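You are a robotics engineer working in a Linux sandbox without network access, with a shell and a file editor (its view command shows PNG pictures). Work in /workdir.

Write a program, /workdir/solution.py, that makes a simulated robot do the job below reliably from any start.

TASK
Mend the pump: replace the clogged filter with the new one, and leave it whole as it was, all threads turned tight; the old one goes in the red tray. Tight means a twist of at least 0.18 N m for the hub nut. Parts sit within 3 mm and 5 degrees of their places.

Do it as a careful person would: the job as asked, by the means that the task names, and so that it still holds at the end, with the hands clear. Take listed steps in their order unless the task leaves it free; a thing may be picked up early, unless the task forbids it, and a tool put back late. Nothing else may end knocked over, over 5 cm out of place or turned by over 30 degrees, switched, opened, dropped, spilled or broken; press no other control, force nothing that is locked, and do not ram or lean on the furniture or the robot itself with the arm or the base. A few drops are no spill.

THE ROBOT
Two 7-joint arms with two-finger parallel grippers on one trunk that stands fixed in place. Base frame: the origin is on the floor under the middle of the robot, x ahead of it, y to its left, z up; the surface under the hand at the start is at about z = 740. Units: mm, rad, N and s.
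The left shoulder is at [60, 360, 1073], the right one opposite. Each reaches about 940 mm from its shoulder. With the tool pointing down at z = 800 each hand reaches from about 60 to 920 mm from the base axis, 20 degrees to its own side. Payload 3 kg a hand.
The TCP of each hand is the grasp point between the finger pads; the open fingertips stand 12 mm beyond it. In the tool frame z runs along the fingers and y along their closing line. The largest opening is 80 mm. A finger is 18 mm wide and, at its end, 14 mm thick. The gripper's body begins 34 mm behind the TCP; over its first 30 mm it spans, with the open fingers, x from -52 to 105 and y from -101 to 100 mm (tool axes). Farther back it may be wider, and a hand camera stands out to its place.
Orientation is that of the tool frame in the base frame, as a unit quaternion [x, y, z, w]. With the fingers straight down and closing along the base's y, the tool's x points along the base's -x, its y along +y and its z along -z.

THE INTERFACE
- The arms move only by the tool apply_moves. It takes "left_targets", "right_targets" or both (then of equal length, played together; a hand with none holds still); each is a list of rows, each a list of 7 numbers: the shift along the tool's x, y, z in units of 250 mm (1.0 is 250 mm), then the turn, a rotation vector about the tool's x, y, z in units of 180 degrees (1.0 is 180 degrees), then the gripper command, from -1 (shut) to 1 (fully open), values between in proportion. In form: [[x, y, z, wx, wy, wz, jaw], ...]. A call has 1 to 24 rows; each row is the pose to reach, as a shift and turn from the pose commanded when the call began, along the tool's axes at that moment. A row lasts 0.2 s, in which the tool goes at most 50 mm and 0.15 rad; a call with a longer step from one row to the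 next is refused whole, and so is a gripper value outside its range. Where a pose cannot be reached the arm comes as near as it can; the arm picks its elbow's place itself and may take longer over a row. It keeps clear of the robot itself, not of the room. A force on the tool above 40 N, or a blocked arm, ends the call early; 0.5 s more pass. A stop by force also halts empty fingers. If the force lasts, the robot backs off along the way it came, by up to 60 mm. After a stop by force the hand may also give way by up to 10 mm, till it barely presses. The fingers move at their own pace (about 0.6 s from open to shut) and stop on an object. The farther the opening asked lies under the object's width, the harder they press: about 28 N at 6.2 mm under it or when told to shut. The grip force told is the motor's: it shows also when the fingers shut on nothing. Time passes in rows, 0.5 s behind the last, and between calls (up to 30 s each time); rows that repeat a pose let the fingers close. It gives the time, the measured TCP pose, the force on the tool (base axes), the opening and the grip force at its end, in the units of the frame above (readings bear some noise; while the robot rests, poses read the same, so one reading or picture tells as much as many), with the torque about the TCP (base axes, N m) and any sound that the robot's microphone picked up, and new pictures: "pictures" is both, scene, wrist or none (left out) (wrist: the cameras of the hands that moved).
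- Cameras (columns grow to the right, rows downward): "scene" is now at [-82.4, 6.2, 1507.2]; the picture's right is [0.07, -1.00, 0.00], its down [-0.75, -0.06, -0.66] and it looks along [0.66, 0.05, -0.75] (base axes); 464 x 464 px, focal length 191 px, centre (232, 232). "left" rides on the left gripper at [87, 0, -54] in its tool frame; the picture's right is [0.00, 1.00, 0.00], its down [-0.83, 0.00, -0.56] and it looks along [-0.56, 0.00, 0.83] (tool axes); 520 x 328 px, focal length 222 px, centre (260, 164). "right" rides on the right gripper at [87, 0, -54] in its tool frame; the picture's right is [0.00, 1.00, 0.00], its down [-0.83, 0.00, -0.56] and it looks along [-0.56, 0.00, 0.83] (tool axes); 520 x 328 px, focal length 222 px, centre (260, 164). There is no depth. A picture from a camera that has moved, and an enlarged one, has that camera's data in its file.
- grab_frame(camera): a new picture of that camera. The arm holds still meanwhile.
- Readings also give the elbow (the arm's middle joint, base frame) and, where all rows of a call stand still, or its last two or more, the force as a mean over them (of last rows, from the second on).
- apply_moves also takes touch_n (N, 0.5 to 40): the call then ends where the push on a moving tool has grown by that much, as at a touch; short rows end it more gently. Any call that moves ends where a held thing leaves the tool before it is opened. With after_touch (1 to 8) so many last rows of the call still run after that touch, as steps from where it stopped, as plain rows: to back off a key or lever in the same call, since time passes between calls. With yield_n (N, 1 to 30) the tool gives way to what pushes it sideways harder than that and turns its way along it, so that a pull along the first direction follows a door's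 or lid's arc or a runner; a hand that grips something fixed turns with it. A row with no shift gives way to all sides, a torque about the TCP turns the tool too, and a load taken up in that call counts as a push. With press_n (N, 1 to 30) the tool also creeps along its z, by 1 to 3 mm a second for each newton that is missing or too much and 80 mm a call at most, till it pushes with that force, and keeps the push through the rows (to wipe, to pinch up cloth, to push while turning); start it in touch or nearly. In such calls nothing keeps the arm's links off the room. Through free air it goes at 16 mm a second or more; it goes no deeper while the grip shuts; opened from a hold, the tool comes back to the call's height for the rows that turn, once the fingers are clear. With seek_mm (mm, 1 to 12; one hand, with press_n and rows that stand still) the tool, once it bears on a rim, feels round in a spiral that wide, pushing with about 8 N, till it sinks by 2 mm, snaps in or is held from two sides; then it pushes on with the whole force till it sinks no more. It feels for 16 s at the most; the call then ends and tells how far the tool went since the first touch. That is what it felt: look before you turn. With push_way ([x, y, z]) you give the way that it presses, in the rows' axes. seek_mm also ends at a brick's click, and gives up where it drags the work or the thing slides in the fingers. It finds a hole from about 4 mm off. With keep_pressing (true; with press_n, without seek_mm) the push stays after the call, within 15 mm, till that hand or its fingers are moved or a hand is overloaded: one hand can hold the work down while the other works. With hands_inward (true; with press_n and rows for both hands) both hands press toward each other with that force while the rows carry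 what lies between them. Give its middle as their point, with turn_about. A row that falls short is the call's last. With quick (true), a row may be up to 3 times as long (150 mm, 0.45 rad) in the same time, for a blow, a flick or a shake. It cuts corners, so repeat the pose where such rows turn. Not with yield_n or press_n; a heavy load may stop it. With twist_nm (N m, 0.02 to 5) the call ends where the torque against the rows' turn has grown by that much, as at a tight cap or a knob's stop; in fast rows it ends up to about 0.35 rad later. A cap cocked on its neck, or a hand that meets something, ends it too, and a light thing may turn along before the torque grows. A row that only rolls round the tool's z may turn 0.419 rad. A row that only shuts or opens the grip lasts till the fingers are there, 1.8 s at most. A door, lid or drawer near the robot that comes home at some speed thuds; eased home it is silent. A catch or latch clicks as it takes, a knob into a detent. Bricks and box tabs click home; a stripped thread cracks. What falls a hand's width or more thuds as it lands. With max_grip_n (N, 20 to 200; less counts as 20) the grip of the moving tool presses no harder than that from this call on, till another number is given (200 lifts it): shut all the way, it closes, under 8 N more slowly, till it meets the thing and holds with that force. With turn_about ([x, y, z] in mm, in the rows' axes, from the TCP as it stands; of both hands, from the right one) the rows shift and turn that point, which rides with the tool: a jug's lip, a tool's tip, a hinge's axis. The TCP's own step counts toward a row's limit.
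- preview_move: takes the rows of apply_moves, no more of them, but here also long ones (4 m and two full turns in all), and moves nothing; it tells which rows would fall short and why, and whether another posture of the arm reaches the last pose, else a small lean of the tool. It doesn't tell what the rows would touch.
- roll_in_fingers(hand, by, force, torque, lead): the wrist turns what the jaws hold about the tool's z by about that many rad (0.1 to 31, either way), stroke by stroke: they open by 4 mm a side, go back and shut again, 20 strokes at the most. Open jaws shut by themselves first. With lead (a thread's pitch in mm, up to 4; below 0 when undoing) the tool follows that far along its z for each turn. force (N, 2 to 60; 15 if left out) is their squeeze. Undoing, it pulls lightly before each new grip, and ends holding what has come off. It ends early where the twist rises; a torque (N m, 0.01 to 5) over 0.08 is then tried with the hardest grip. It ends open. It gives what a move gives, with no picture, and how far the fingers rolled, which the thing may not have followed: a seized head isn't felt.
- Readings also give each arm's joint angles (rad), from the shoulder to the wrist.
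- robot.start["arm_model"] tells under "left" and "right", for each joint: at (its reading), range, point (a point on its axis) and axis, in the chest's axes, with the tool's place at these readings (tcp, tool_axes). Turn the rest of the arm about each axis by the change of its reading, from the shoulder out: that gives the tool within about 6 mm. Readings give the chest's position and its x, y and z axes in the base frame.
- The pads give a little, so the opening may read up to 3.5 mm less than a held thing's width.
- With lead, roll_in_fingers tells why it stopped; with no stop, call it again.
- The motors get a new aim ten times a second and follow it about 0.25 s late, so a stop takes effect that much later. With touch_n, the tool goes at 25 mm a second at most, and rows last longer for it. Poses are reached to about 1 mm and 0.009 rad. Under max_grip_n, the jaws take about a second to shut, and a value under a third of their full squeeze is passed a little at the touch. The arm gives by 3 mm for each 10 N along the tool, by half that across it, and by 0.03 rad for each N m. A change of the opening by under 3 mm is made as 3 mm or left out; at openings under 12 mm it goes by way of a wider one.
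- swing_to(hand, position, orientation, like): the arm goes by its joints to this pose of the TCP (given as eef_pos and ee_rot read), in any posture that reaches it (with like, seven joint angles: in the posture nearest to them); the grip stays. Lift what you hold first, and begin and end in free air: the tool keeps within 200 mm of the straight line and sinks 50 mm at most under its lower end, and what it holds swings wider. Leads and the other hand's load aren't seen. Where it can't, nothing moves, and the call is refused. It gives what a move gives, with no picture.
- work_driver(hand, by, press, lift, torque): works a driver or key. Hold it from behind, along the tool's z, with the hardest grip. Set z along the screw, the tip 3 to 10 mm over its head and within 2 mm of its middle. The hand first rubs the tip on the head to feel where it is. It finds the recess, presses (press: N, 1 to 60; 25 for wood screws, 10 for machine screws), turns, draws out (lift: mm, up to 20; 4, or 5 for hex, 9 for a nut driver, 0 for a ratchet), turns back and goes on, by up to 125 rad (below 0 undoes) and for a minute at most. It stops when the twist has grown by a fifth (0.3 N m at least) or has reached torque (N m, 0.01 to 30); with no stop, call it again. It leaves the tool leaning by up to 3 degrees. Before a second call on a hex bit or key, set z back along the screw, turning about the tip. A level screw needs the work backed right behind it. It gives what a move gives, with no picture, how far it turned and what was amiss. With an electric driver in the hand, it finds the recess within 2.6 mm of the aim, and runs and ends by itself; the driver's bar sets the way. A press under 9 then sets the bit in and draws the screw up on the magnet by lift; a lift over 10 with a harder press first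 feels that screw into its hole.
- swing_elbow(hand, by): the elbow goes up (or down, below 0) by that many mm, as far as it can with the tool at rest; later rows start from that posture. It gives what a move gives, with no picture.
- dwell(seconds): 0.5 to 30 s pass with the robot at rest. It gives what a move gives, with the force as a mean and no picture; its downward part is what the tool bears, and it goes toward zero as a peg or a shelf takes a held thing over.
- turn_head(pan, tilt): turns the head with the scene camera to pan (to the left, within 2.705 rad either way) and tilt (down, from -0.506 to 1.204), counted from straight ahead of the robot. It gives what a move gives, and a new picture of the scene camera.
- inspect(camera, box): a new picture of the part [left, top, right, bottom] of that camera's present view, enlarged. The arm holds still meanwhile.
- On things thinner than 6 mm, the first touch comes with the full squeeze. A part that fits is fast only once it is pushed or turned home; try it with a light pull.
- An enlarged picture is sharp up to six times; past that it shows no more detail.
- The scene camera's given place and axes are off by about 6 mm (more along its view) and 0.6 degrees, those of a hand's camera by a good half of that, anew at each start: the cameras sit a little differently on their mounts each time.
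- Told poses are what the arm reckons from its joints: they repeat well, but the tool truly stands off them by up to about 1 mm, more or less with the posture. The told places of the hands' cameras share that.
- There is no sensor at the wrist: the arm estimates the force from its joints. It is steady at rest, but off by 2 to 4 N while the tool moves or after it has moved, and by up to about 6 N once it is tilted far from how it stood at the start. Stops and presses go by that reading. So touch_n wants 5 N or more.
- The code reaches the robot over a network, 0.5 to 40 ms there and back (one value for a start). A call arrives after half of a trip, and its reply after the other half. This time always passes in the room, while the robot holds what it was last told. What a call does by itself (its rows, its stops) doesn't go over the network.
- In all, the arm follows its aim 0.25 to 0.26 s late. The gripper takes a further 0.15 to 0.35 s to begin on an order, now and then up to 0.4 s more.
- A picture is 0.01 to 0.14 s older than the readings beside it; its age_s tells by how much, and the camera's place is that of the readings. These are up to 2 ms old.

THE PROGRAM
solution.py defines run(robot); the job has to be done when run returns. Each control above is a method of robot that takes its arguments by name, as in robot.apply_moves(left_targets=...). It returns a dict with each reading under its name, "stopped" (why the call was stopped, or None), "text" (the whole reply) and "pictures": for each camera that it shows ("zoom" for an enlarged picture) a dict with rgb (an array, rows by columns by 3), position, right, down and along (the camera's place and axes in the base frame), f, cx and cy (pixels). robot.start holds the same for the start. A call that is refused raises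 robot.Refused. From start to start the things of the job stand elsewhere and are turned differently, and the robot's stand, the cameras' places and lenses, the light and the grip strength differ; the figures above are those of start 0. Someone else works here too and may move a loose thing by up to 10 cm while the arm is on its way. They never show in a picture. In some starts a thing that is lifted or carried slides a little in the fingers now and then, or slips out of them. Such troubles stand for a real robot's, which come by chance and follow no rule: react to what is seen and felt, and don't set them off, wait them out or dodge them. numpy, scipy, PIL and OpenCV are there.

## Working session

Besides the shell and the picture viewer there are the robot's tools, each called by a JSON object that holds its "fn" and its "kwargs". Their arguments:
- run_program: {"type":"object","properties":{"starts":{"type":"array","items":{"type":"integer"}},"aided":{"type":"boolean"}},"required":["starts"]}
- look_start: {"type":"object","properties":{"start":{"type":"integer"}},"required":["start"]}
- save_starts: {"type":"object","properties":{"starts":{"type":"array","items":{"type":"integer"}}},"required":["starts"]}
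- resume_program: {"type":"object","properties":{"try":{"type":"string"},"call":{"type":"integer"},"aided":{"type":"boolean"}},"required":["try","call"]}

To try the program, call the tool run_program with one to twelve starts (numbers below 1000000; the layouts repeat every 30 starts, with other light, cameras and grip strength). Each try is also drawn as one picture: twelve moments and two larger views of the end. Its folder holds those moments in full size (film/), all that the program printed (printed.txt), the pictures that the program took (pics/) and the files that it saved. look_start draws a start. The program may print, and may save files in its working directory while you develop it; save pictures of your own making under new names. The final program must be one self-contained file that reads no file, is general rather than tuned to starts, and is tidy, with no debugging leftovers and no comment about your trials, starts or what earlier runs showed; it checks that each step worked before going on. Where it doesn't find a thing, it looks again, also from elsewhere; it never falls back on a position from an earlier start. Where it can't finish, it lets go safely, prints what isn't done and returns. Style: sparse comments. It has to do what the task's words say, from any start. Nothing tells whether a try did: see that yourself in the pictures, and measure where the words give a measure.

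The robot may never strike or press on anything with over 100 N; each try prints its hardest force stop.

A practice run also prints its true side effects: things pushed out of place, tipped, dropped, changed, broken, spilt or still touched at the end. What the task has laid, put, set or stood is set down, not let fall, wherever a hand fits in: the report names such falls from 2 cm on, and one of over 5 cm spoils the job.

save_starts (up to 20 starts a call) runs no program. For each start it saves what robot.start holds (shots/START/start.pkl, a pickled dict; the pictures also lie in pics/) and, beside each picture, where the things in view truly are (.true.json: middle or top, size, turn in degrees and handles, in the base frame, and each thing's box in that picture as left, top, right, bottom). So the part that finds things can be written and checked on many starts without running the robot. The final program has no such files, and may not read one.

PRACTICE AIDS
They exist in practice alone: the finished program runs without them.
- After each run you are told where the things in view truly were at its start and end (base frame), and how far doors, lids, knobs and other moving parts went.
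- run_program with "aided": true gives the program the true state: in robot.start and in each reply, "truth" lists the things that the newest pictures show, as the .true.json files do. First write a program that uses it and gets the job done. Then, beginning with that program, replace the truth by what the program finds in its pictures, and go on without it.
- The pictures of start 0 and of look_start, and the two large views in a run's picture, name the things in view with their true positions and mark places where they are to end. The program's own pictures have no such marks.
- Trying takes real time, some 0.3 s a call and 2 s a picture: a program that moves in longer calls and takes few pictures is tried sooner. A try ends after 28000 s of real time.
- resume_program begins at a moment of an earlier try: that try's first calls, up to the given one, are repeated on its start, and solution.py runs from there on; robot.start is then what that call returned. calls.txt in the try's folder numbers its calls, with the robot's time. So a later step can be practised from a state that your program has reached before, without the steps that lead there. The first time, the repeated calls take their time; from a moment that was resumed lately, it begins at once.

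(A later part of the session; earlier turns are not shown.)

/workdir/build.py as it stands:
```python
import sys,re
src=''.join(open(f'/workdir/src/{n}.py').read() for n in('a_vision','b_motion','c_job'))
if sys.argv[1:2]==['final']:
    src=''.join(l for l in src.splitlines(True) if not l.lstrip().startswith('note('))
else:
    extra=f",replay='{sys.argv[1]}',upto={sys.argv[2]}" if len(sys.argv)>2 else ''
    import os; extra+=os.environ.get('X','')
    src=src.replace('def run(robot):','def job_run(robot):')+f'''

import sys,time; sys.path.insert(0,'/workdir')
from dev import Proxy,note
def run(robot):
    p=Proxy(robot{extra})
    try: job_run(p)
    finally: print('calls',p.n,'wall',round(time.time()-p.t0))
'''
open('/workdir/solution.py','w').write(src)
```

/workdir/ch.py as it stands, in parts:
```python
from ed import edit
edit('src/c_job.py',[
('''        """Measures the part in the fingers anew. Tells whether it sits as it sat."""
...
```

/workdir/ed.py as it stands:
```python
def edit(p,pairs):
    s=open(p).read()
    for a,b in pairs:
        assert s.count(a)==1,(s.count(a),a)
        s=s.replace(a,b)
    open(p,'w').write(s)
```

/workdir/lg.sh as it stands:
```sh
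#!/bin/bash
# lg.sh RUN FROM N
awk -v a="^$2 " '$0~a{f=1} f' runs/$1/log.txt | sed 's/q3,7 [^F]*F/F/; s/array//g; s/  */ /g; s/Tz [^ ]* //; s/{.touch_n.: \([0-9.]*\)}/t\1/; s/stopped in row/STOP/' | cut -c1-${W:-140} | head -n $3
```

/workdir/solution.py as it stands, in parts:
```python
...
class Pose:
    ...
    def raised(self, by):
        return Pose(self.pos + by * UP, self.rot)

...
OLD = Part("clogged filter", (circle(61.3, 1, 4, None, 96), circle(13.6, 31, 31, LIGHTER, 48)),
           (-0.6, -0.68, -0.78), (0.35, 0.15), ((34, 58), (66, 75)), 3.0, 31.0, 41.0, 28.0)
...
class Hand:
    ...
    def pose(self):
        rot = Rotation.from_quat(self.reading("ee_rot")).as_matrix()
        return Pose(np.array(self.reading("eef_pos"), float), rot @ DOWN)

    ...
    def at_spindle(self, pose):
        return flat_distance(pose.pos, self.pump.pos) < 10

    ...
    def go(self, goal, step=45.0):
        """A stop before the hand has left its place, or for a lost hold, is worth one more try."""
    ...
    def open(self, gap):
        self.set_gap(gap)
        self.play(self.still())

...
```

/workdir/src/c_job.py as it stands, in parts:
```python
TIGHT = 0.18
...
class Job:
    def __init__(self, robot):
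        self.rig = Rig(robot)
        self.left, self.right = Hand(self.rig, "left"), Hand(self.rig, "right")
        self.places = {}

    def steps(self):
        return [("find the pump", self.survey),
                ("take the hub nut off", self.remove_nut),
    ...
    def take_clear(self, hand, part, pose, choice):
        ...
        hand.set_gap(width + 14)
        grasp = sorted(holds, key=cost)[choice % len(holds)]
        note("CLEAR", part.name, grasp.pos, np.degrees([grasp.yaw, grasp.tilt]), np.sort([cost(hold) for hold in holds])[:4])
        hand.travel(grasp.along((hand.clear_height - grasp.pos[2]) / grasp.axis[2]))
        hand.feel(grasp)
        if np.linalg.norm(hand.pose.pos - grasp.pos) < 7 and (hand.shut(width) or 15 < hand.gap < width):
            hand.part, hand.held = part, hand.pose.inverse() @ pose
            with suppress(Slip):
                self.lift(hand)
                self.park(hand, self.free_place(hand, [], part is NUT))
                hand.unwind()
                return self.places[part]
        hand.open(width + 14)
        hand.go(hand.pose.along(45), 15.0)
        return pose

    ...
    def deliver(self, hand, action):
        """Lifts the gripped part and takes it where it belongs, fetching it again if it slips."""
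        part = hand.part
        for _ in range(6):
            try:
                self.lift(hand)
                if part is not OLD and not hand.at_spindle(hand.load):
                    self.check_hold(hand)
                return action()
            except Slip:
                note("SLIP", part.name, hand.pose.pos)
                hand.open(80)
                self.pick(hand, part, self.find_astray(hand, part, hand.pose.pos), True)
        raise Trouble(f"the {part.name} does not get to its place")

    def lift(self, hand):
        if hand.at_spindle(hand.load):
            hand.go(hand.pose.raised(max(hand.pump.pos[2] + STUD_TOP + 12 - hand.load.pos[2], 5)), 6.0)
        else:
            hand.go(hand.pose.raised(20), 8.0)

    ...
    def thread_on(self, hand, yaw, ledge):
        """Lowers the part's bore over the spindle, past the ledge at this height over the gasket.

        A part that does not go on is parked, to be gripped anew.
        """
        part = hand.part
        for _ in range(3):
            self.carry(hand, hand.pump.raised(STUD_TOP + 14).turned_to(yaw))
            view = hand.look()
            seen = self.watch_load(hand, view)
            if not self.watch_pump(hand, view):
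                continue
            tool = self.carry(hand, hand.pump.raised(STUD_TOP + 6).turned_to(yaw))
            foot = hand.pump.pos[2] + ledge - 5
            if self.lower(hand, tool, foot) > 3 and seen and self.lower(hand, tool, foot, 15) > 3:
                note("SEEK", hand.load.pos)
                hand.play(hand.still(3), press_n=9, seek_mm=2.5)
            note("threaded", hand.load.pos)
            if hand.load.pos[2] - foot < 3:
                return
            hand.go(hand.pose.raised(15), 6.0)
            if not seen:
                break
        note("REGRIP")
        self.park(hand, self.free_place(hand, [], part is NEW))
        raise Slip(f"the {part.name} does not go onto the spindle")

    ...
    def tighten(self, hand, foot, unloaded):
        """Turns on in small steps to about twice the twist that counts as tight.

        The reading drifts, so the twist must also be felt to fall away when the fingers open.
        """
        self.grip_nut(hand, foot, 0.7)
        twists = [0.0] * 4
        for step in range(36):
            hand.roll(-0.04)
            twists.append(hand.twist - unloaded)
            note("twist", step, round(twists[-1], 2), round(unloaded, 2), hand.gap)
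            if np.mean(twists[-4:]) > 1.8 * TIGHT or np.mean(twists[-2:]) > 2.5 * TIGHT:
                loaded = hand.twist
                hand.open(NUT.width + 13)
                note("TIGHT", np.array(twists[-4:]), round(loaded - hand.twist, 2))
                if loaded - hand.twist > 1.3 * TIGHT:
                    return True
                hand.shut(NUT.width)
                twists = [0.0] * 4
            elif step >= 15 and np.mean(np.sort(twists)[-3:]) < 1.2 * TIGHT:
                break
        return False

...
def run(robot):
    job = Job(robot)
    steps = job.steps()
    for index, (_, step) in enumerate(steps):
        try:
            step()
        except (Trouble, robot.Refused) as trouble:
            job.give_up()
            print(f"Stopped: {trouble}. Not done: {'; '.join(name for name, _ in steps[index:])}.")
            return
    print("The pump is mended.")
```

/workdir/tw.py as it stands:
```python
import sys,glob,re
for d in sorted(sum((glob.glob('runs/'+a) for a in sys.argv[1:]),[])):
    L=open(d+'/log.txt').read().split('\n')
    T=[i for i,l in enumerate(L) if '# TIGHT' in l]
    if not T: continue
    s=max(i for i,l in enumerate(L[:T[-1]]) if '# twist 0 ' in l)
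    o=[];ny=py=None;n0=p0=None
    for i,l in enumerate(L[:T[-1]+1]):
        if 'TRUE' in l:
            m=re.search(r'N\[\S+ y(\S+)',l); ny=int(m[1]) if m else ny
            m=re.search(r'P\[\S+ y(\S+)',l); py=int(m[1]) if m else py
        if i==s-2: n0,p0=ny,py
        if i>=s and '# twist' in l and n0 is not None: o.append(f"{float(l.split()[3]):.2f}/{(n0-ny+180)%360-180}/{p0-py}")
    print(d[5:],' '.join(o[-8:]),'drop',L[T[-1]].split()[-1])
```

```bash
cd /workdir; python3 - <<'E'
from ed import edit
edit('src/c_job.py',[('''            hand.go(hand.pose.raised(15), 6.0)
            if not seen:''','''            self.lift(hand)
            if not seen:''')])
E
python3 build.py 044_start63 262; python3 - <<'E'
s=open('/workdir/solution.py').read()
s=s.replace("if part is not OLD and not hand.at_spindle(hand.load):","if part is not OLD and not hand.at_spindle(hand.load) and self.rig.robot.n >= 262:")
open('/workdir/solution.py','w').write(s)
E
sed -n 258,266p runs/044_start63/calls.txt | cut -c1-120
```

```text
258 383.4 s apply_moves
259 386.4 s apply_moves
260 388.2 s apply_moves
261 388.3 s grab_frame
262 389.6 s apply_moves
263 391.0 s apply_moves
264 392.6 s apply_moves
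265 392.6 s grab_frame
266 393.9 s apply_moves
```

{"fn": "resume_program", "kwargs": {"try": "044_start63", "call": 262, "aided": true}}

```text
start 63: the program ran to its end; ended at 537 s after 88 calls; force stops 0; side effects: none; picture: runs/045_start63/film.png
truly, at the start (base frame, mm): dishwasher pump middle [590.0, 2.0, 801.0], turned -63.0 degrees; new filter middle [660.0, 274.0, 763.0], turned 97.0 degrees; blue spray arm middle [582.0, 19.0, 838.0], turned -63.0 degrees; hub nut middle [582.0, 19.0, 857.0], turned -63.0 degrees; clogged filter middle [582.0, 19.0, 809.0], turned -63.0 degrees; dwp scrap top [590.0, -305.0, 744.0], turned -85.0 degrees; red tray middle [590.0, -305.0, 752.0], turned -85.0 degrees; spare part board middle [616.0, 297.0, 744.0], turned -88.0 degrees
truly, at the end (base frame, mm): dishwasher pump middle [590.0, 2.0, 801.0], turned -63.0 degrees; new filter middle [582.0, 18.0, 810.0], turned 57.0 degrees; blue spray arm middle [581.0, 19.0, 838.0], turned -63.0 degrees; hub nut middle [581.0, 19.0, 857.0], turned 144.0 degrees; clogged filter middle [592.0, -303.0, 759.0], turned -90.0 degrees; dwp scrap top [590.0, -305.0, 744.0], turned -85.0 degrees; red tray middle [590.0, -305.0, 752.0], turned -85.0 degrees; spare part board middle [616.0, 297.0, 744.0], turned -88.0 degrees
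The pump is mended.
calls 350 wall 247
```

```bash
cd /workdir; W=170 ./lg.sh 045_start63 262 52; python3 tw.py '045*'
```

```text
262 389.6 fit_nut>lift>go r 4 [490.3, -83.4, 774.1] F [-0.9, 0.4, -0.5] g 29.2 
 TRUE N[491,-83,754] y162 t0 f744
263 grab_frame right fit_nut>check_hold>look
 # load None
 # LOW HOLD
264 398.2 fit_nut>check_hold>feel r 12 t7.0 [490.7, -83.3, 769.9] F [-1.2, 0.7, -0.3] g 29.2 STOP 5 (right hand): the force on the tool changed
 TRUE N[491,-83,750] y162 t0 f740
265 399.4 fit_nut>check_hold>feel r 10 t7.0 [490.8, -83.8, 769.9] F [-1.5, 0.8, 0.1] g 29.2 STOP 3 (right hand): the force on the tool changed
 TRUE N[491,-84,750] y162 t0 f740
266 400.5 check_hold>let_go>open r 1 [490.8, -83.8, 769.9] F [-1.5, 1.0, -0.2] g 49.3 
 TRUE N[491,-84,749] y162 t0 f740
267 401.4 check_hold>let_go>go r 2 [491.2, -83.2, 814.8] F [-2.0, 0.4, -0.4] g 49.3 
 # SLIP hub nut [491.2 -83.2 814.8]
268 402.6 fit_nut>open r 1 [491.3, -83.1, 814.8] F [-2.1, 0.4, -0.3] g 79.9 
269 403.8 look_from>travel>go r 3 [491.1, -83.2, 888.6] F [-1.2, 0.0, -0.6] g 79.9 
270 406.3 look_from>travel>go r 10 [580.3, 18.7, 961.2] F [-1.9, 0.5, -0.8] g 79.9 
271 grab_frame right find_astray>look_from>look
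 # on filter []
272 409.3 look_from>travel>go r 12 [491.0, -82.0, 900.7] F [-1.0, 0.6, -1.0] g 79.9 
273 grab_frame right vantages>look_from>look
274 410.7 look_from>travel>go r 4 [413.6, -132.4, 888.9] F [-0.7, 1.1, 0.2] g 79.9 
275 grab_frame right identify_nut>look_from>look
276 inspect right find>identify_nut>close_up
 # lie 0.97 [490.86 -83.38 739.84] 0 [0.97 0.25 0.08 0.04 0. 0. ]
277 412.3 pick>travel>go r 4 [491.0, -82.7, 888.8] F [-3.2, 0.1, -1.2] g 55.1 
278 414.3 pick>travel>go r 7 [491.0, -83.9, 808.5] F [-0.3, 1.1, 0.1] g 55.1 
279 grab_frame right fit_nut>pick>look
 # pick hub nut [490.86 -83.38 739.84] (([490.22, -83.77, 740.31]), ([ 1.22, -0. ]))
280 415.7 grip>travel>go r 4 [490.7, -83.4, 777.4] F [-0.3, 1.0, 0.0] g 55.1 
281 418.7 pick>grip>feel r 12 t7.0 [490.8, -83.2, 754.6] F [-0.8, 0.4, 1.1] g 55.1 
282 420.5 pick>grip>shut r 1 [490.8, -83.2, 754.7] F [-0.8, 0.4, 1.1] g 29.9 
 TRUE N[491,-83,750] y162 t0 f740
283 grab_frame right pick>grip>look
 # grip hub nut [ -0.53 0. -14.31] (([ -0.53, 0. , -14.31]), ([ -0.05, 0.06, -49.91]))
284 421.9 fit_nut>lift>go r 4 [490.5, -82.3, 774.8] F [-1.6, 0.7, -0.8] g 29.9 
 TRUE N[491,-83,770] y162 t0 f760
285 grab_frame right fit_nut>check_hold>look
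 # load (([ -0.53, 0. , -14.31]), ([ -0.05, 0.06, -49.91]), True)
286 423.4 carry>travel>go r 4 [490.4, -83.2, 891.0] F [-0.2, 0.4, -1.6] g 29.9 
 TRUE N[490,-84,886] y162 t0 f876
287 424.9 carry>travel>go r 5 [580.9, 18.8, 890.4] F [-0.6, 0.4, 0.0] g 29.9 
 TRUE N[581,19,885] y165 t1 f876
288 grab_frame right fit_nut>thread_on>look
 TRUE N[581,19,886] y165 t1 f876
 # load (([ -0.53, 0. , -14.31]), ([ -0.05, 0.06, -49.91]), True)
 # pump [580.99 19. 801.21]
289 425.9 carry>travel>go r 2 [581.9, 20.0, 882.8] F [-0.2, 0.1, 0.2] g 29.9 
 TRUE N[582,20,878] y166 t2 f868
290 428.1 thread_on>lower>feel r 8 t7.0 [581.2, 18.7, 869.2] F [-1.2, 0.9, 1.2] g 29.9 STOP 8 (right hand): the force on the tool changed
 TRUE N[581,19,864] y166 t0 f855
291 429.1 thread_on>lower>feel r 2 t7.0 [581.2, 18.7, 869.2] F [-1.8, -1.7, 1.5] g 29.9 
 TRUE F[582,18,809] y57 t0 f794
045_start63 0.29/2/0 0.19/4/0 0.29/7/0 0.39/9/0 0.25/11/0 0.23/13/0 0.45/15/0 drop 0.39
```

```bash
cd /workdir; python3 build.py 044_start63 264; python3 - <<'E'
s=open('/workdir/solution.py').read()
s=s.replace("if part is not OLD and not hand.at_spindle(hand.load):","if part is not OLD and not hand.at_spindle(hand.load) and self.rig.robot.n >= 264:")
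open('/workdir/solution.py','w').write(s)
E
```

```text
(no output)
```

{"fn": "resume_program", "kwargs": {"try": "044_start63", "call": 264, "aided": true}}

```text
start 63: the program ran to its end; ended at 656 s after 166 calls; force stops 1, the hardest at 43 N; side effects: none; picture: runs/046_start63/film.png
truly, at the start (base frame, mm): dishwasher pump middle [590.0, 2.0, 801.0], turned -63.0 degrees; new filter middle [660.0, 274.0, 763.0], turned 97.0 degrees; blue spray arm middle [582.0, 19.0, 838.0], turned -63.0 degrees; hub nut middle [582.0, 19.0, 857.0], turned -63.0 degrees; clogged filter middle [582.0, 19.0, 809.0], turned -63.0 degrees; dwp scrap top [590.0, -305.0, 744.0], turned -85.0 degrees; red tray middle [590.0, -305.0, 752.0], turned -85.0 degrees; spare part board middle [616.0, 297.0, 744.0], turned -88.0 degrees
truly, at the end (base frame, mm): dishwasher pump middle [587.0, 6.0, 801.0], turned -68.0 degrees; new filter middle [580.0, 24.0, 810.0], turned 52.0 degrees; blue spray arm middle [580.0, 25.0, 838.0], turned -71.0 degrees; hub nut middle [580.0, 24.0, 857.0], turned 137.0 degrees; clogged filter middle [592.0, -303.0, 759.0], turned -90.0 degrees; dwp scrap top [590.0, -305.0, 744.0], turned -85.0 degrees; red tray middle [590.0, -305.0, 752.0], turned -85.0 degrees; spare part board middle [616.0, 297.0, 744.0], turned -88.0 degrees
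The pump is mended.
calls 430 wall 413
```

```bash
cd /workdir; W=150 ./lg.sh 046_start63 264 200 | grep -v "grab_frame\|inspect" | head -64; python3 tw.py '046*'
```

```text
264 392.6 carry>travel>go r 5 [579.6, 18.6, 892.1] F [-8.3, -5.6, 7.0] g 29.2 
 TRUE P[587,6,801] y-68 t0 f740 F[580,23,810] y52 t0 f794 A[579,24,838] y-71 t0 f828 N[577,14,873] y164 t27 f855
 TRUE F[580,24,810] y52 t0 f794 A[580,24,838] y-71 t0 f828
 # load None
 # pump [579.76 24.48 801.21]
266 398.8 carry>travel>go r 2 [583.6, 23.6, 894.2] F [-3.5, -7.4, 11.3] g 29.2 
 TRUE N[579,17,876] y161 t40 f854
 # load None
 # pump [579.45 24.12 801.21]
268 400.2 carry>travel>go r 2 [583.7, 25.0, 893.9] F [-0.9, -9.8, 31.8] g 29.2 
 TRUE P[587,7,801] y-68 t0 f740 F[580,24,809] y52 t0 f794 N[579,18,876] y161 t42 f854
269 401.4 thread_on>lower>feel r 13 t7.0 [584.5, 26.2, 893.5] F [-2.7, 0.3, 1.9] g 29.2 STOP 4 (right hand): the force on the tool passed 
 TRUE F[580,24,810] y52 t0 f794 N[580,20,876] y161 t42 f855
 # threaded [584.51 26.02 879.42]
270 402.3 thread_on>lift>go r 2 [583.6, 25.2, 897.5] F [-0.9, 0.8, -1.2] g 29.2 
 TRUE N[579,19,880] y161 t42 f859
 # REGRIP
272 404.8 carry>travel>go r 9 [431.8, -283.5, 891.7] F [-0.4, 1.1, -0.4] g 29.2 
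 TRUE N[425,-287,874] y135 t44 f852
273 407.0 carry>travel>go r 8 [432.3, -283.7, 792.1] F [-0.1, 0.6, 0.2] g 29.2 
 TRUE N[425,-288,775] y135 t44 f753
 # load None
275 410.2 set_down>lower>feel r 20 t7.0 [432.3, -283.8, 771.8] F [-3.4, -0.1, 6.8] g 29.2 STOP 12 (right hand): the force on the tool change
 TRUE N[425,-288,755] y135 t44 f733
276 411.2 set_down>lower>feel r 11 t7.0 [432.4, -283.7, 771.8] F [-0.3, 0.0, -0.8] g 29.2 STOP 2 (right hand): the force on the tool changed
277 412.2 park>set_down>go r 2 [433.0, -284.2, 802.3] F [-1.6, 0.5, -1.2] g 29.2 
 TRUE N[426,-288,785] y135 t44 f763
279 413.5 carry>travel>go r 3 [432.9, -284.6, 890.2] F [-0.9, 0.8, -0.4] g 29.2 
 TRUE N[426,-289,873] y135 t44 f851
280 415.0 carry>travel>go r 11 [394.6, -125.3, 891.0] F [-0.8, -0.6, -0.1] g 0.0 STOP 4 (right hand): the held thing left the tool; heard=thud
 TRUE N[434,-348,752] y-138 t175 f741
 # SLIP hub nut [ 394.6 -125.3 891. ]
281 416.4 fit_nut>open r 1 [394.7, -125.2, 891.1] F [-0.9, -0.4, -0.3] g 79.9 
282 418.9 look_from>travel>go r 10 [579.4, 24.1, 960.5] F [-0.5, 1.3, 0.2] g 79.9 
 # on filter []
284 421.9 look_from>travel>go r 12 [393.9, -125.3, 900.7] F [-1.4, 1.2, -0.1] g 79.9 
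286 423.5 look_from>travel>go r 4 [350.7, -156.4, 1000.4] F [-0.3, 0.6, -1.4] g 79.9 
289 426.2 look_from>travel>go r 6 [398.4, -343.6, 959.5] F [-2.2, 1.1, -0.3] g 79.9 
291 427.2 identify_nut>unwind>go r 2 [398.5, -343.4, 959.6] F [-2.2, 1.1, -0.2] g 79.9 
292 428.9 find>identify_nut>unwind r swing_to {'hand': 'right', 'position': [398.5, -343.4, 959.6], 'orientation': [-0.024, 1.0, 0.001, -0.002], 'like
 # unwind [0.574, -0.546, -0.588, 2.848, -0.407, 0.808, 0.3] [0.042, -0.471, 0.005, 2.864, 0.009, 0.752, -0.007]
293 432.0 look_from>travel>go r 3 [344.9, -352.8, 889.0] F [-0.6, 0.4, -0.3] g 79.9 
 # lie 0.99 [ 431.43 -348.61 759.47] 179 [0.99 0.17 0.12 0. 0. 0. ]
296 433.3 tip_nut>unwind>go r 3 [344.6, -351.7, 950.5] F [-1.1, 0.3, 0.0] g 55.1 
297 435.9 find_astray>tip_nut>unwind r swing_to {'hand': 'right', 'position': [344.6, -351.7, 950.5], 'orientation': [-0.012, 1.0, 0.0, -0.002], 'like
 # unwind [-0.984, -1.119, 1.356, 2.969, 1.283, 1.159, -0.826] [0.021, -0.668, 0.009, 3.026, 0.01, 0.789, 0.0]
298 437.8 tip_nut>travel>go r 6 [417.4, -352.8, 888.9] F [-2.4, 1.2, -0.9] g 55.1 
299 439.9 tip_nut>travel>go r 8 [418.0, -353.2, 789.7] F [-2.2, 1.1, -0.8] g 55.1 
300 443.9 find_astray>tip_nut>feel r 17 t7.0 [428.6, -349.4, 756.8] F [-2.1, 2.0, 0.3] g 55.1 
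301 445.5 find_astray>tip_nut>shut r 1 [428.6, -349.4, 756.1] F [-1.9, 1.7, 0.2] g 30.9 
 TRUE N[432,-348,750] y-147 t180 f740
302 446.9 tip_nut>lift>go r 4 [428.7, -349.3, 776.6] F [-1.7, 0.5, -0.8] g 30.9 
 TRUE N[432,-348,770] y-147 t180 f760
303 448.6 free_place>travel>go r 4 [428.8, -349.2, 900.1] F [-2.4, 0.1, -0.7] g 29.9 
 TRUE N[433,-348,893] y-140 t178 f883
304 450.3 free_place>travel>go r 6 [520.7, -399.8, 999.7] F [-1.7, 0.3, -0.6] g 29.9 
 TRUE N[523,-400,992] y-157 t158 f975
306 454.6 tip_nut>travel>go r 18 [400.3, -57.9, 922.7] F [-0.4, 0.7, 0.2] g 29.9 
 TRUE N[399,-57,915] y-17 t158 f898
307 456.3 tip_nut>travel>go r 6 [367.7, 36.1, 899.0] F [-1.1, -0.5, -0.3] g 29.9 
 TRUE N[366,36,891] y23 t158 f874
308 458.5 tip_nut>travel>go r 8 [367.1, 36.5, 900.9] F [-2.1, 0.7, -1.9] g 29.9 
 TRUE N[372,36,894] y51 t108 f871
309 460.8 tip_nut>travel>go r 9 [366.7, 35.3, 789.8] F [-2.4, 1.3, -0.7] g 29.9 
046_start63 0.23/8/0 0.31/11/0 0.28/13/0 0.23/15/0 0.30/17/0 0.40/19/0 0.34/21/0 0.44/24/0 drop 0.45
```

```bash
cd /workdir; cp -r src keep/src_046; python3 build.py final; python3 -m py_compile solution.py && wc -l solution.py; awk 'length>120{print FILENAME": "FNR": "length}' solution.py; grep -n "note\|dev\b\|open(\"\|truth\|pickle" solution.py; cat > lint.py <<'E'
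import ast,sys,builtins
src=open('solution.py').read(); T=ast.parse(src)
names={n.id for n in ast.walk(T) if isinstance(n,ast.Name) and isinstance(n.ctx,ast.Load)}|{n.attr for n in ast.walk(T) if isinstance(n,ast.Attribute) and isinstance(n.ctx,ast.Load)}
top=set()
for n in ast.walk(T):
    if isinstance(n,(ast.FunctionDef,ast.ClassDef)):
        top.add(n.name)
        if n.name not in names and not n.name.startswith('__'): print('unused def',n.name)
    if isinstance(n,(ast.Import,ast.ImportFrom)):
        for a in n.names:
            top.add(a.asname or a.name)
            if (a.asname or a.name) not in names: print('unused import',a.name)
    if isinstance(n,ast.Attribute) and isinstance(n.ctx,ast.Store) and n.attr not in names: print('unused attr',n.attr)
for n in T.body:
    if isinstance(n,ast.Assign):
        for t in ast.walk(n):
            if isinstance(t,ast.Name) and isinstance(t.ctx,ast.Store):
                top.add(t.id)
                if t.id not in names: print('unused const',t.id)
alln={n.id for n in ast.walk(T) if isinstance(n,ast.Name) and isinstance(n.ctx,ast.Store)}|{a.arg for a in ast.walk(T) if isinstance(a,ast.arg)}|{h.name for h in ast.walk(T) if isinstance(h,ast.ExceptHandler)}
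for n in ast.walk(T):
    if isinstance(n,ast.Name) and isinstance(n.ctx,ast.Load) and n.id not in alln|top|set(dir(builtins)): print('undefined',n.id,n.lineno)
    if isinstance(n,ast.FunctionDef):
        st={x.id for x in ast.walk(n) if isinstance(x,ast.Name) and isinstance(x.ctx,ast.Store)}|{a.arg for a in n.args.args}
        ld={x.id for x in ast.walk(n) if isinstance(x,ast.Name) and isinstance(x.ctx,ast.Load)}
        for v in st-ld-{'_','self'}: print('unused local',n.name,v)
E
python3 lint.py; grep -n "#" solution.py
```

```text
1422 solution.py
unused def run
16:# Heights over the pump's gasket.
544:# The underside of the gripper's body and of its camera.
830:    # Looking
983:    # Handling
1191:        # The arm's give turns the depth asked into a push of about 2 N for each mm.
1210:        # On a level way, the pad's friction would keep the arm from tipping.
1225:    # The nut
1331:    # The steps
1354:        # The stud keeps the fingers high on the collar; eased up a little, the filter gives a deeper hold.
```

```bash
cd /workdir; python3 - <<'E'
from ed import edit
edit('src/c_job.py',[
('''        self.places = {}

    def steps''','''        self.places = {}
        self.tightness = 0.0

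    def steps'''),
('''                if loaded - hand.twist > 1.3 * TIGHT:
                    return True
''','''                self.tightness = loaded - hand.twist
                if self.tightness > 1.3 * TIGHT:
                    return True
'''),
('''    print("The pump is mended.")''','''    print(f"The pump is mended; the hub nut took a twist of about {job.tightness:.2f} N m.")'''),
])
E
python3 build.py final; python3 lint.py; awk 'length>120' solution.py; cp solution.py keep/final_047.py; md5sum solution.py
```

```text
unused def run
41e214f3595404f8724afbfcfc1dc46d  solution.py
```

{"fn": "run_program", "kwargs": {"starts": [1000,1001,1002,1003,1004,1005,1006,1007,1008,1009,1010,1011]}}

```text
start 1000: the program ran to its end; ended at 416 s after 266 calls; force stops 1, the hardest at 40 N; side effects: none; picture: runs/047_start1000/film.png
truly, at the start (base frame, mm): dishwasher pump middle [489.0, -52.0, 801.0], turned -52.0 degrees; new filter middle [574.0, 318.0, 763.0], turned 89.0 degrees; blue spray arm middle [477.0, -37.0, 838.0], turned -52.0 degrees; hub nut middle [477.0, -37.0, 857.0], turned -52.0 degrees; clogged filter middle [477.0, -37.0, 809.0], turned -52.0 degrees; dwp scrap top [513.0, -358.0, 744.0], turned -92.0 degrees; spare part board middle [606.0, 236.0, 744.0], turned -96.0 degrees; red tray middle [513.0, -358.0, 752.0], turned -92.0 degrees; pump leaflet middle [838.0, -1.0, 873.0], turned -98.0 degrees
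truly, at the end (base frame, mm): dishwasher pump middle [488.0, -52.0, 801.0], turned -52.0 degrees; new filter middle [477.0, -38.0, 810.0], turned 68.0 degrees; blue spray arm middle [477.0, -37.0, 838.0], turned -53.0 degrees; hub nut middle [477.0, -37.0, 857.0], turned 149.0 degrees; clogged filter middle [514.0, -355.0, 759.0], turned -91.0 degrees; dwp scrap top [513.0, -358.0, 744.0], turned -92.0 degrees; red tray middle [513.0, -358.0, 752.0], turned -92.0 degrees; spare part board middle [606.0, 236.0, 744.0], turned -96.0 degrees; kitchen scale middle [570.0, 755.0, 889.0], turned 90.0 degrees
The pump is mended; the hub nut took a twist of about 0.37 N m.

start 1001: the program ran to its end; ended at 407 s after 261 calls; force stops 0; side effects: none; picture: runs/047_start1001/film.png
truly, at the start (base frame, mm): dishwasher pump middle [631.0, -52.0, 801.0], turned -69.0 degrees; new filter middle [635.0, 204.0, 763.0], turned 110.0 degrees; blue spray arm middle [624.0, -34.0, 838.0], turned -69.0 degrees; hub nut middle [624.0, -34.0, 857.0], turned -69.0 degrees; clogged filter middle [624.0, -34.0, 809.0], turned -69.0 degrees; dwp scrap top [564.0, -369.0, 744.0], turned -54.0 degrees; spare part board middle [639.0, 241.0, 744.0], turned -58.0 degrees; red tray middle [564.0, -369.0, 752.0], turned -54.0 degrees; pump leaflet middle [909.0, 10.0, 873.0], turned -82.0 degrees
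truly, at the end (base frame, mm): dishwasher pump middle [631.0, -52.0, 801.0], turned -68.0 degrees; new filter middle [624.0, -34.0, 810.0], turned 108.0 degrees; blue spray arm middle [624.0, -34.0, 838.0], turned -69.0 degrees; hub nut middle [624.0, -34.0, 857.0], turned 137.0 degrees; clogged filter middle [565.0, -370.0, 759.0], turned -97.0 degrees; dwp scrap top [564.0, -369.0, 744.0], turned -54.0 degrees; red tray middle [564.0, -369.0, 752.0], turned -54.0 degrees; spare part board middle [639.0, 241.0, 744.0], turned -58.0 degrees; kitchen scale middle [620.0, 755.0, 889.0], turned 90.0 degrees
The pump is mended; the hub nut took a twist of about 0.40 N m.

start 1002: the program ran to its end; ended at 451 s after 306 calls; force stops 0; side effects: none; picture: runs/047_start1002/film.png
truly, at the start (base frame, mm): dishwasher pump middle [524.0, 0.0, 801.0], turned -138.0 degrees; new filter middle [549.0, 332.0, 763.0], turned -151.0 degrees; blue spray arm middle [538.0, 13.0, 838.0], turned -138.0 degrees; hub nut middle [538.0, 13.0, 857.0], turned -138.0 degrees; clogged filter middle [538.0, 13.0, 809.0], turned -138.0 degrees; dwp scrap top [615.0, -306.0, 744.0], turned -62.0 degrees; red tray middle [615.0, -306.0, 752.0], turned -62.0 degrees; spare part board middle [546.0, 298.0, 744.0], turned -107.0 degrees; pump leaflet middle [852.0, 113.0, 873.0], turned -86.0 degrees
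truly, at the end (base frame, mm): dishwasher pump middle [524.0, 0.0, 801.0], turned -138.0 degrees; new filter middle [538.0, 12.0, 810.0], turned 161.0 degrees; blue spray arm middle [539.0, 13.0, 838.0], turned -138.0 degrees; hub nut middle [538.0, 13.0, 857.0], turned 61.0 degrees; clogged filter middle [619.0, -303.0, 759.0], turned -172.0 degrees; dwp scrap top [615.0, -306.0, 744.0], turned -62.0 degrees; spare part board middle [546.0, 298.0, 744.0], turned -107.0 degrees; red tray middle [615.0, -306.0, 752.0], turned -62.0 degrees; kitchen scale middle [570.0, 805.0, 889.0], turned 90.0 degrees
The pump is mended; the hub nut took a twist of about 0.33 N m.

start 1003: the program ran to its end; ended at 417 s after 272 calls; force stops 0; side effects: none; picture: runs/047_start1003/film.png
truly, at the start (base frame, mm): dishwasher pump middle [558.0, 60.0, 801.0], turned -126.0 degrees; new filter middle [515.0, 400.0, 763.0], turned 120.0 degrees; blue spray arm middle [569.0, 76.0, 838.0], turned -126.0 degrees; hub nut middle [569.0, 76.0, 857.0], turned -126.0 degrees; clogged filter middle [569.0, 76.0, 809.0], turned -126.0 degrees; dwp scrap top [570.0, -273.0, 744.0], turned -95.0 degrees; spare part board middle [562.0, 404.0, 744.0], turned -73.0 degrees; red tray middle [570.0, -273.0, 752.0], turned -95.0 degrees; pump leaflet middle [845.0, 150.0, 873.0], turned -84.0 degrees
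truly, at the end (base frame, mm): dishwasher pump middle [558.0, 60.0, 801.0], turned -127.0 degrees; new filter middle [570.0, 75.0, 810.0], turned 113.0 degrees; blue spray arm middle [570.0, 74.0, 838.0], turned -127.0 degrees; hub nut middle [569.0, 75.0, 857.0], turned 67.0 degrees; clogged filter middle [571.0, -272.0, 759.0], turned -156.0 degrees; dwp scrap top [570.0, -273.0, 744.0], turned -95.0 degrees; spare part board middle [562.0, 404.0, 744.0], turned -73.0 degrees; red tray middle [570.0, -273.0, 752.0], turned -95.0 degrees
The pump is mended; the hub nut took a twist of about 0.61 N m.

start 1004: the program ran to its end; ended at 418 s after 263 calls; force stops 0; side effects: none; picture: runs/047_start1004/film.png
truly, at the start (base frame, mm): dishwasher pump middle [577.0, 4.0, 801.0], turned -147.0 degrees; new filter middle [628.0, 348.0, 763.0], turned -35.0 degrees; blue spray arm middle [593.0, 15.0, 838.0], turned -147.0 degrees; hub nut middle [593.0, 15.0, 857.0], turned -147.0 degrees; clogged filter middle [593.0, 15.0, 809.0], turned -147.0 degrees; dwp scrap top [527.0, -267.0, 744.0], turned -109.0 degrees; spare part board middle [548.0, 286.0, 744.0], turned -93.0 degrees; red tray middle [527.0, -267.0, 752.0], turned -109.0 degrees; pump leaflet middle [870.0, -17.0, 873.0], turned -90.0 degrees
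truly, at the end (base frame, mm): dishwasher pump middle [577.0, 4.0, 801.0], turned -147.0 degrees; new filter middle [594.0, 14.0, 810.0], turned -88.0 degrees; blue spray arm middle [593.0, 15.0, 838.0], turned -147.0 degrees; hub nut middle [593.0, 14.0, 857.0], turned 49.0 degrees; clogged filter middle [529.0, -268.0, 759.0], turned -174.0 degrees; dwp scrap top [527.0, -267.0, 744.0], turned -109.0 degrees; spare part board middle [548.0, 286.0, 744.0], turned -93.0 degrees; red tray middle [527.0, -267.0, 752.0], turned -109.0 degrees; kitchen scale middle [570.0, 755.0, 889.0], turned 90.0 degrees
The pump is mended; the hub nut took a twist of about 0.47 N m.

start 1005: the program ran to its end; ended at 425 s after 266 calls; force stops 0; side effects: none; picture: runs/047_start1005/film.png
truly, at the start (base frame, mm): dishwasher pump middle [493.0, -46.0, 801.0], turned -72.0 degrees; new filter middle [547.0, 333.0, 763.0], turned -64.0 degrees; blue spray arm middle [487.0, -27.0, 838.0], turned -72.0 degrees; hub nut middle [487.0, -27.0, 857.0], turned -72.0 degrees; clogged filter middle [487.0, -27.0, 809.0], turned -72.0 degrees; dwp scrap top [495.0, -355.0, 744.0], turned -91.0 degrees; red tray middle [495.0, -355.0, 752.0], turned -91.0 degrees; spare part board middle [570.0, 268.0, 744.0], turned -107.0 degrees; pump leaflet middle [846.0, 64.0, 873.0], turned -93.0 degrees
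truly, at the end (base frame, mm): dishwasher pump middle [492.0, -45.0, 801.0], turned -71.0 degrees; new filter middle [486.0, -27.0, 810.0], turned -132.0 degrees; blue spray arm middle [486.0, -26.0, 838.0], turned -72.0 degrees; hub nut middle [486.0, -27.0, 857.0], turned 15.0 degrees; clogged filter middle [497.0, -350.0, 759.0], turned -108.0 degrees; dwp scrap top [495.0, -350.0, 744.0], turned -91.0 degrees; red tray middle [495.0, -350.0, 752.0], turned -91.0 degrees; spare part board middle [570.0, 268.0, 744.0], turned -107.0 degrees; kitchen scale middle [570.0, 755.0, 889.0], turned 90.0 degrees
The pump is mended; the hub nut took a twist of about 0.48 N m.

start 1006: the program ran to its end; ended at 429 s after 283 calls; force stops 0; side effects: none; picture: runs/047_start1006/film.png
truly, at the start (base frame, mm): dishwasher pump middle [589.0, -14.0, 801.0], turned -121.0 degrees; new filter middle [631.0, 234.0, 763.0], turned -173.0 degrees; blue spray arm middle [599.0, 3.0, 838.0], turned -121.0 degrees; hub nut middle [599.0, 3.0, 857.0], turned -121.0 degrees; clogged filter middle [599.0, 3.0, 809.0], turned -121.0 degrees; dwp scrap top [580.0, -334.0, 744.0], turned -56.0 degrees; red tray middle [580.0, -334.0, 752.0], turned -56.0 degrees; spare part board middle [588.0, 322.0, 744.0], turned -102.0 degrees
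truly, at the end (base frame, mm): dishwasher pump middle [589.0, -13.0, 801.0], turned -122.0 degrees; new filter middle [600.0, 3.0, 810.0], turned 179.0 degrees; blue spray arm middle [599.0, 3.0, 838.0], turned -122.0 degrees; hub nut middle [599.0, 3.0, 857.0], turned 79.0 degrees; clogged filter middle [583.0, -334.0, 759.0], turned -152.0 degrees; dwp scrap top [580.0, -334.0, 744.0], turned -56.0 degrees; red tray middle [580.0, -334.0, 752.0], turned -56.0 degrees; spare part board middle [588.0, 322.0, 744.0], turned -102.0 degrees; kitchen scale middle [570.0, 805.0, 889.0], turned 90.0 degrees
The pump is mended; the hub nut took a twist of about 0.43 N m.

start 1007: the program ran to its end; ended at 483 s after 355 calls; force stops 0; side effects: none; picture: runs/047_start1007/film.png
truly, at the start (base frame, mm): dishwasher pump middle [635.0, 24.0, 801.0], turned -116.0 degrees; new filter middle [619.0, 309.0, 763.0], turned 20.0 degrees; blue spray arm middle [644.0, 41.0, 838.0], turned -116.0 degrees; hub nut middle [644.0, 41.0, 857.0], turned -116.0 degrees; clogged filter middle [644.0, 41.0, 809.0], turned -116.0 degrees; dwp scrap top [542.0, -307.0, 744.0], turned -52.0 degrees; red tray middle [542.0, -307.0, 752.0], turned -52.0 degrees; spare part board middle [561.0, 296.0, 744.0], turned -96.0 degrees
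truly, at the end (base frame, mm): dishwasher pump middle [636.0, 25.0, 801.0], turned -116.0 degrees; new filter middle [645.0, 41.0, 810.0], turned 4.0 degrees; blue spray arm middle [644.0, 42.0, 838.0], turned -116.0 degrees; hub nut middle [644.0, 42.0, 857.0], turned 72.0 degrees; clogged filter middle [543.0, -304.0, 759.0], turned -144.0 degrees; dwp scrap top [542.0, -307.0, 744.0], turned -52.0 degrees; red tray middle [542.0, -307.0, 752.0], turned -52.0 degrees; spare part board middle [561.0, 296.0, 744.0], turned -96.0 degrees
The pump is mended; the hub nut took a twist of about 0.43 N m.

start 1008: the program ran to its end; ended at 432 s after 280 calls; force stops 0; side effects: none; picture: runs/047_start1008/film.png
truly, at the start (base frame, mm): dishwasher pump middle [608.0, -41.0, 801.0], turned -94.0 degrees; new filter middle [536.0, 330.0, 763.0], turned 117.0 degrees; blue spray arm middle [609.0, -22.0, 838.0], turned -94.0 degrees; hub nut middle [609.0, -22.0, 857.0], turned -94.0 degrees; clogged filter middle [609.0, -22.0, 809.0], turned -94.0 degrees; dwp scrap top [638.0, -331.0, 744.0], turned -88.0 degrees; red tray middle [638.0, -331.0, 752.0], turned -88.0 degrees; spare part board middle [604.0, 324.0, 744.0], turned -60.0 degrees; pump leaflet middle [870.0, 42.0, 873.0], turned -103.0 degrees
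truly, at the end (base frame, mm): dishwasher pump middle [608.0, -41.0, 801.0], turned -94.0 degrees; new filter middle [610.0, -22.0, 810.0], turned 86.0 degrees; blue spray arm middle [610.0, -22.0, 838.0], turned -94.0 degrees; hub nut middle [609.0, -22.0, 857.0], turned 107.0 degrees; clogged filter middle [640.0, -331.0, 759.0], turned -123.0 degrees; dwp scrap top [638.0, -331.0, 744.0], turned -88.0 degrees; spare part board middle [604.0, 324.0, 744.0], turned -60.0 degrees; red tray middle [638.0, -331.0, 752.0], turned -88.0 degrees
The pump is mended; the hub nut took a twist of about 0.54 N m.

start 1009: the program ran to its end; ended at 410 s after 268 calls; force stops 0; side effects: none; picture: runs/047_start1009/film.png
truly, at the start (base frame, mm): dishwasher pump middle [681.0, -1.0, 801.0], turned -112.0 degrees; new filter middle [576.0, 255.0, 760.0], turned 10.0 degrees; blue spray arm middle [688.0, 16.0, 838.0], turned -112.0 degrees; hub nut middle [688.0, 16.0, 857.0], turned -112.0 degrees; clogged filter middle [688.0, 16.0, 809.0], turned -112.0 degrees; dwp scrap top [671.0, -347.0, 744.0], turned -103.0 degrees; red tray middle [671.0, -347.0, 752.0], turned -103.0 degrees; spare part board middle [691.0, 275.0, 744.0], turned -80.0 degrees
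truly, at the end (base frame, mm): dishwasher pump middle [680.0, -1.0, 801.0], turned -112.0 degrees; new filter middle [688.0, 16.0, 810.0], turned -52.0 degrees; blue spray arm middle [687.0, 16.0, 838.0], turned -112.0 degrees; hub nut middle [687.0, 16.0, 857.0], turned 91.0 degrees; clogged filter middle [672.0, -346.0, 759.0], turned -140.0 degrees; dwp scrap top [671.0, -347.0, 744.0], turned -103.0 degrees; red tray middle [671.0, -347.0, 752.0], turned -103.0 degrees; spare part board middle [691.0, 275.0, 744.0], turned -80.0 degrees; kitchen scale middle [670.0, 755.0, 889.0], turned 90.0 degrees
The pump is mended; the hub nut took a twist of about 0.49 N m.

start 1010: the program ran to its end; ended at 423 s after 268 calls; force stops 0; side effects: none; picture: runs/047_start1010/film.png
truly, at the start (base frame, mm): dishwasher pump middle [515.0, -93.0, 801.0], turned -118.0 degrees; new filter middle [687.0, 180.0, 763.0], turned 140.0 degrees; blue spray arm middle [525.0, -76.0, 838.0], turned -118.0 degrees; hub nut middle [525.0, -76.0, 857.0], turned -118.0 degrees; clogged filter middle [525.0, -76.0, 809.0], turned -118.0 degrees; dwp scrap top [632.0, -351.0, 744.0], turned -87.0 degrees; spare part board middle [623.0, 203.0, 744.0], turned -112.0 degrees; red tray middle [632.0, -351.0, 752.0], turned -87.0 degrees; pump leaflet middle [915.0, -21.0, 873.0], turned -98.0 degrees
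truly, at the end (base frame, mm): dishwasher pump middle [515.0, -92.0, 801.0], turned -118.0 degrees; new filter middle [524.0, -75.0, 810.0], turned 123.0 degrees; blue spray arm middle [525.0, -75.0, 838.0], turned -119.0 degrees; hub nut middle [524.0, -75.0, 857.0], turned -41.0 degrees; clogged filter middle [634.0, -350.0, 759.0], turned -148.0 degrees; dwp scrap top [632.0, -351.0, 744.0], turned -87.0 degrees; red tray middle [632.0, -351.0, 752.0], turned -87.0 degrees; kitchen scale middle [620.0, 705.0, 889.0], turned 90.0 degrees; spare part board middle [623.0, 203.0, 744.0], turned -112.0 degrees
The pump is mended; the hub nut took a twist of about 0.37 N m.

start 1011: the program ran to its end; ended at 409 s after 260 calls; force stops 0; side effects: none; picture: runs/047_start1011/film.png
truly, at the start (base frame, mm): dishwasher pump middle [639.0, -81.0, 801.0], turned -77.0 degrees; new filter middle [628.0, 212.0, 763.0], turned 154.0 degrees; blue spray arm middle [635.0, -63.0, 838.0], turned -77.0 degrees; hub nut middle [635.0, -63.0, 857.0], turned -77.0 degrees; clogged filter middle [635.0, -63.0, 809.0], turned -77.0 degrees; dwp scrap top [541.0, -353.0, 744.0], turned -95.0 degrees; spare part board middle [636.0, 171.0, 744.0], turned -101.0 degrees; red tray middle [541.0, -353.0, 752.0], turned -95.0 degrees; pump leaflet middle [927.0, 78.0, 873.0], turned -88.0 degrees
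truly, at the end (base frame, mm): dishwasher pump middle [639.0, -81.0, 801.0], turned -77.0 degrees; new filter middle [635.0, -63.0, 810.0], turned 162.0 degrees; blue spray arm middle [635.0, -63.0, 838.0], turned -77.0 degrees; hub nut middle [635.0, -63.0, 857.0], turned 123.0 degrees; clogged filter middle [543.0, -351.0, 759.0], turned -102.0 degrees; dwp scrap top [541.0, -353.0, 744.0], turned -95.0 degrees; red tray middle [541.0, -353.0, 752.0], turned -95.0 degrees; spare part board middle [636.0, 171.0, 744.0], turned -101.0 degrees; kitchen scale middle [620.0, 755.0, 889.0], turned 90.0 degrees
The pump is mended; the hub nut took a twist of about 0.53 N m.
```

```bash
cd /workdir; ls runs/047_start1007 runs/047_start1007/film | head -30; for s in 1000 1001 1002 1003 1004 1005 1006 1007 1008 1009 1010 1011; do echo "== $s"; grep -v "s apply_moves$\|s grab_frame$\|s inspect$\|s swing_to$\|s turn_head$" runs/047_start$s/calls.txt | grep -v "changed by\|force on the tool changed" | cut -c1-170 | head -8; done
```

```text
runs/047_start1007:
calls.txt
film
film.png
pics
printed.txt
solution.py

runs/047_start1007/film:
00_0s.png
01_24s.png
02_48s.png
03_72s.png
04_96s.png
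05_121s.png
06_163s.png
07_204s.png
08_253s.png
09_319s.png
10_395s.png
11_483s.png
== 1000
== 1001
== 1002
== 1003
== 1004
== 1005
== 1006
== 1007
== 1008
== 1009
== 1010
== 1011
```

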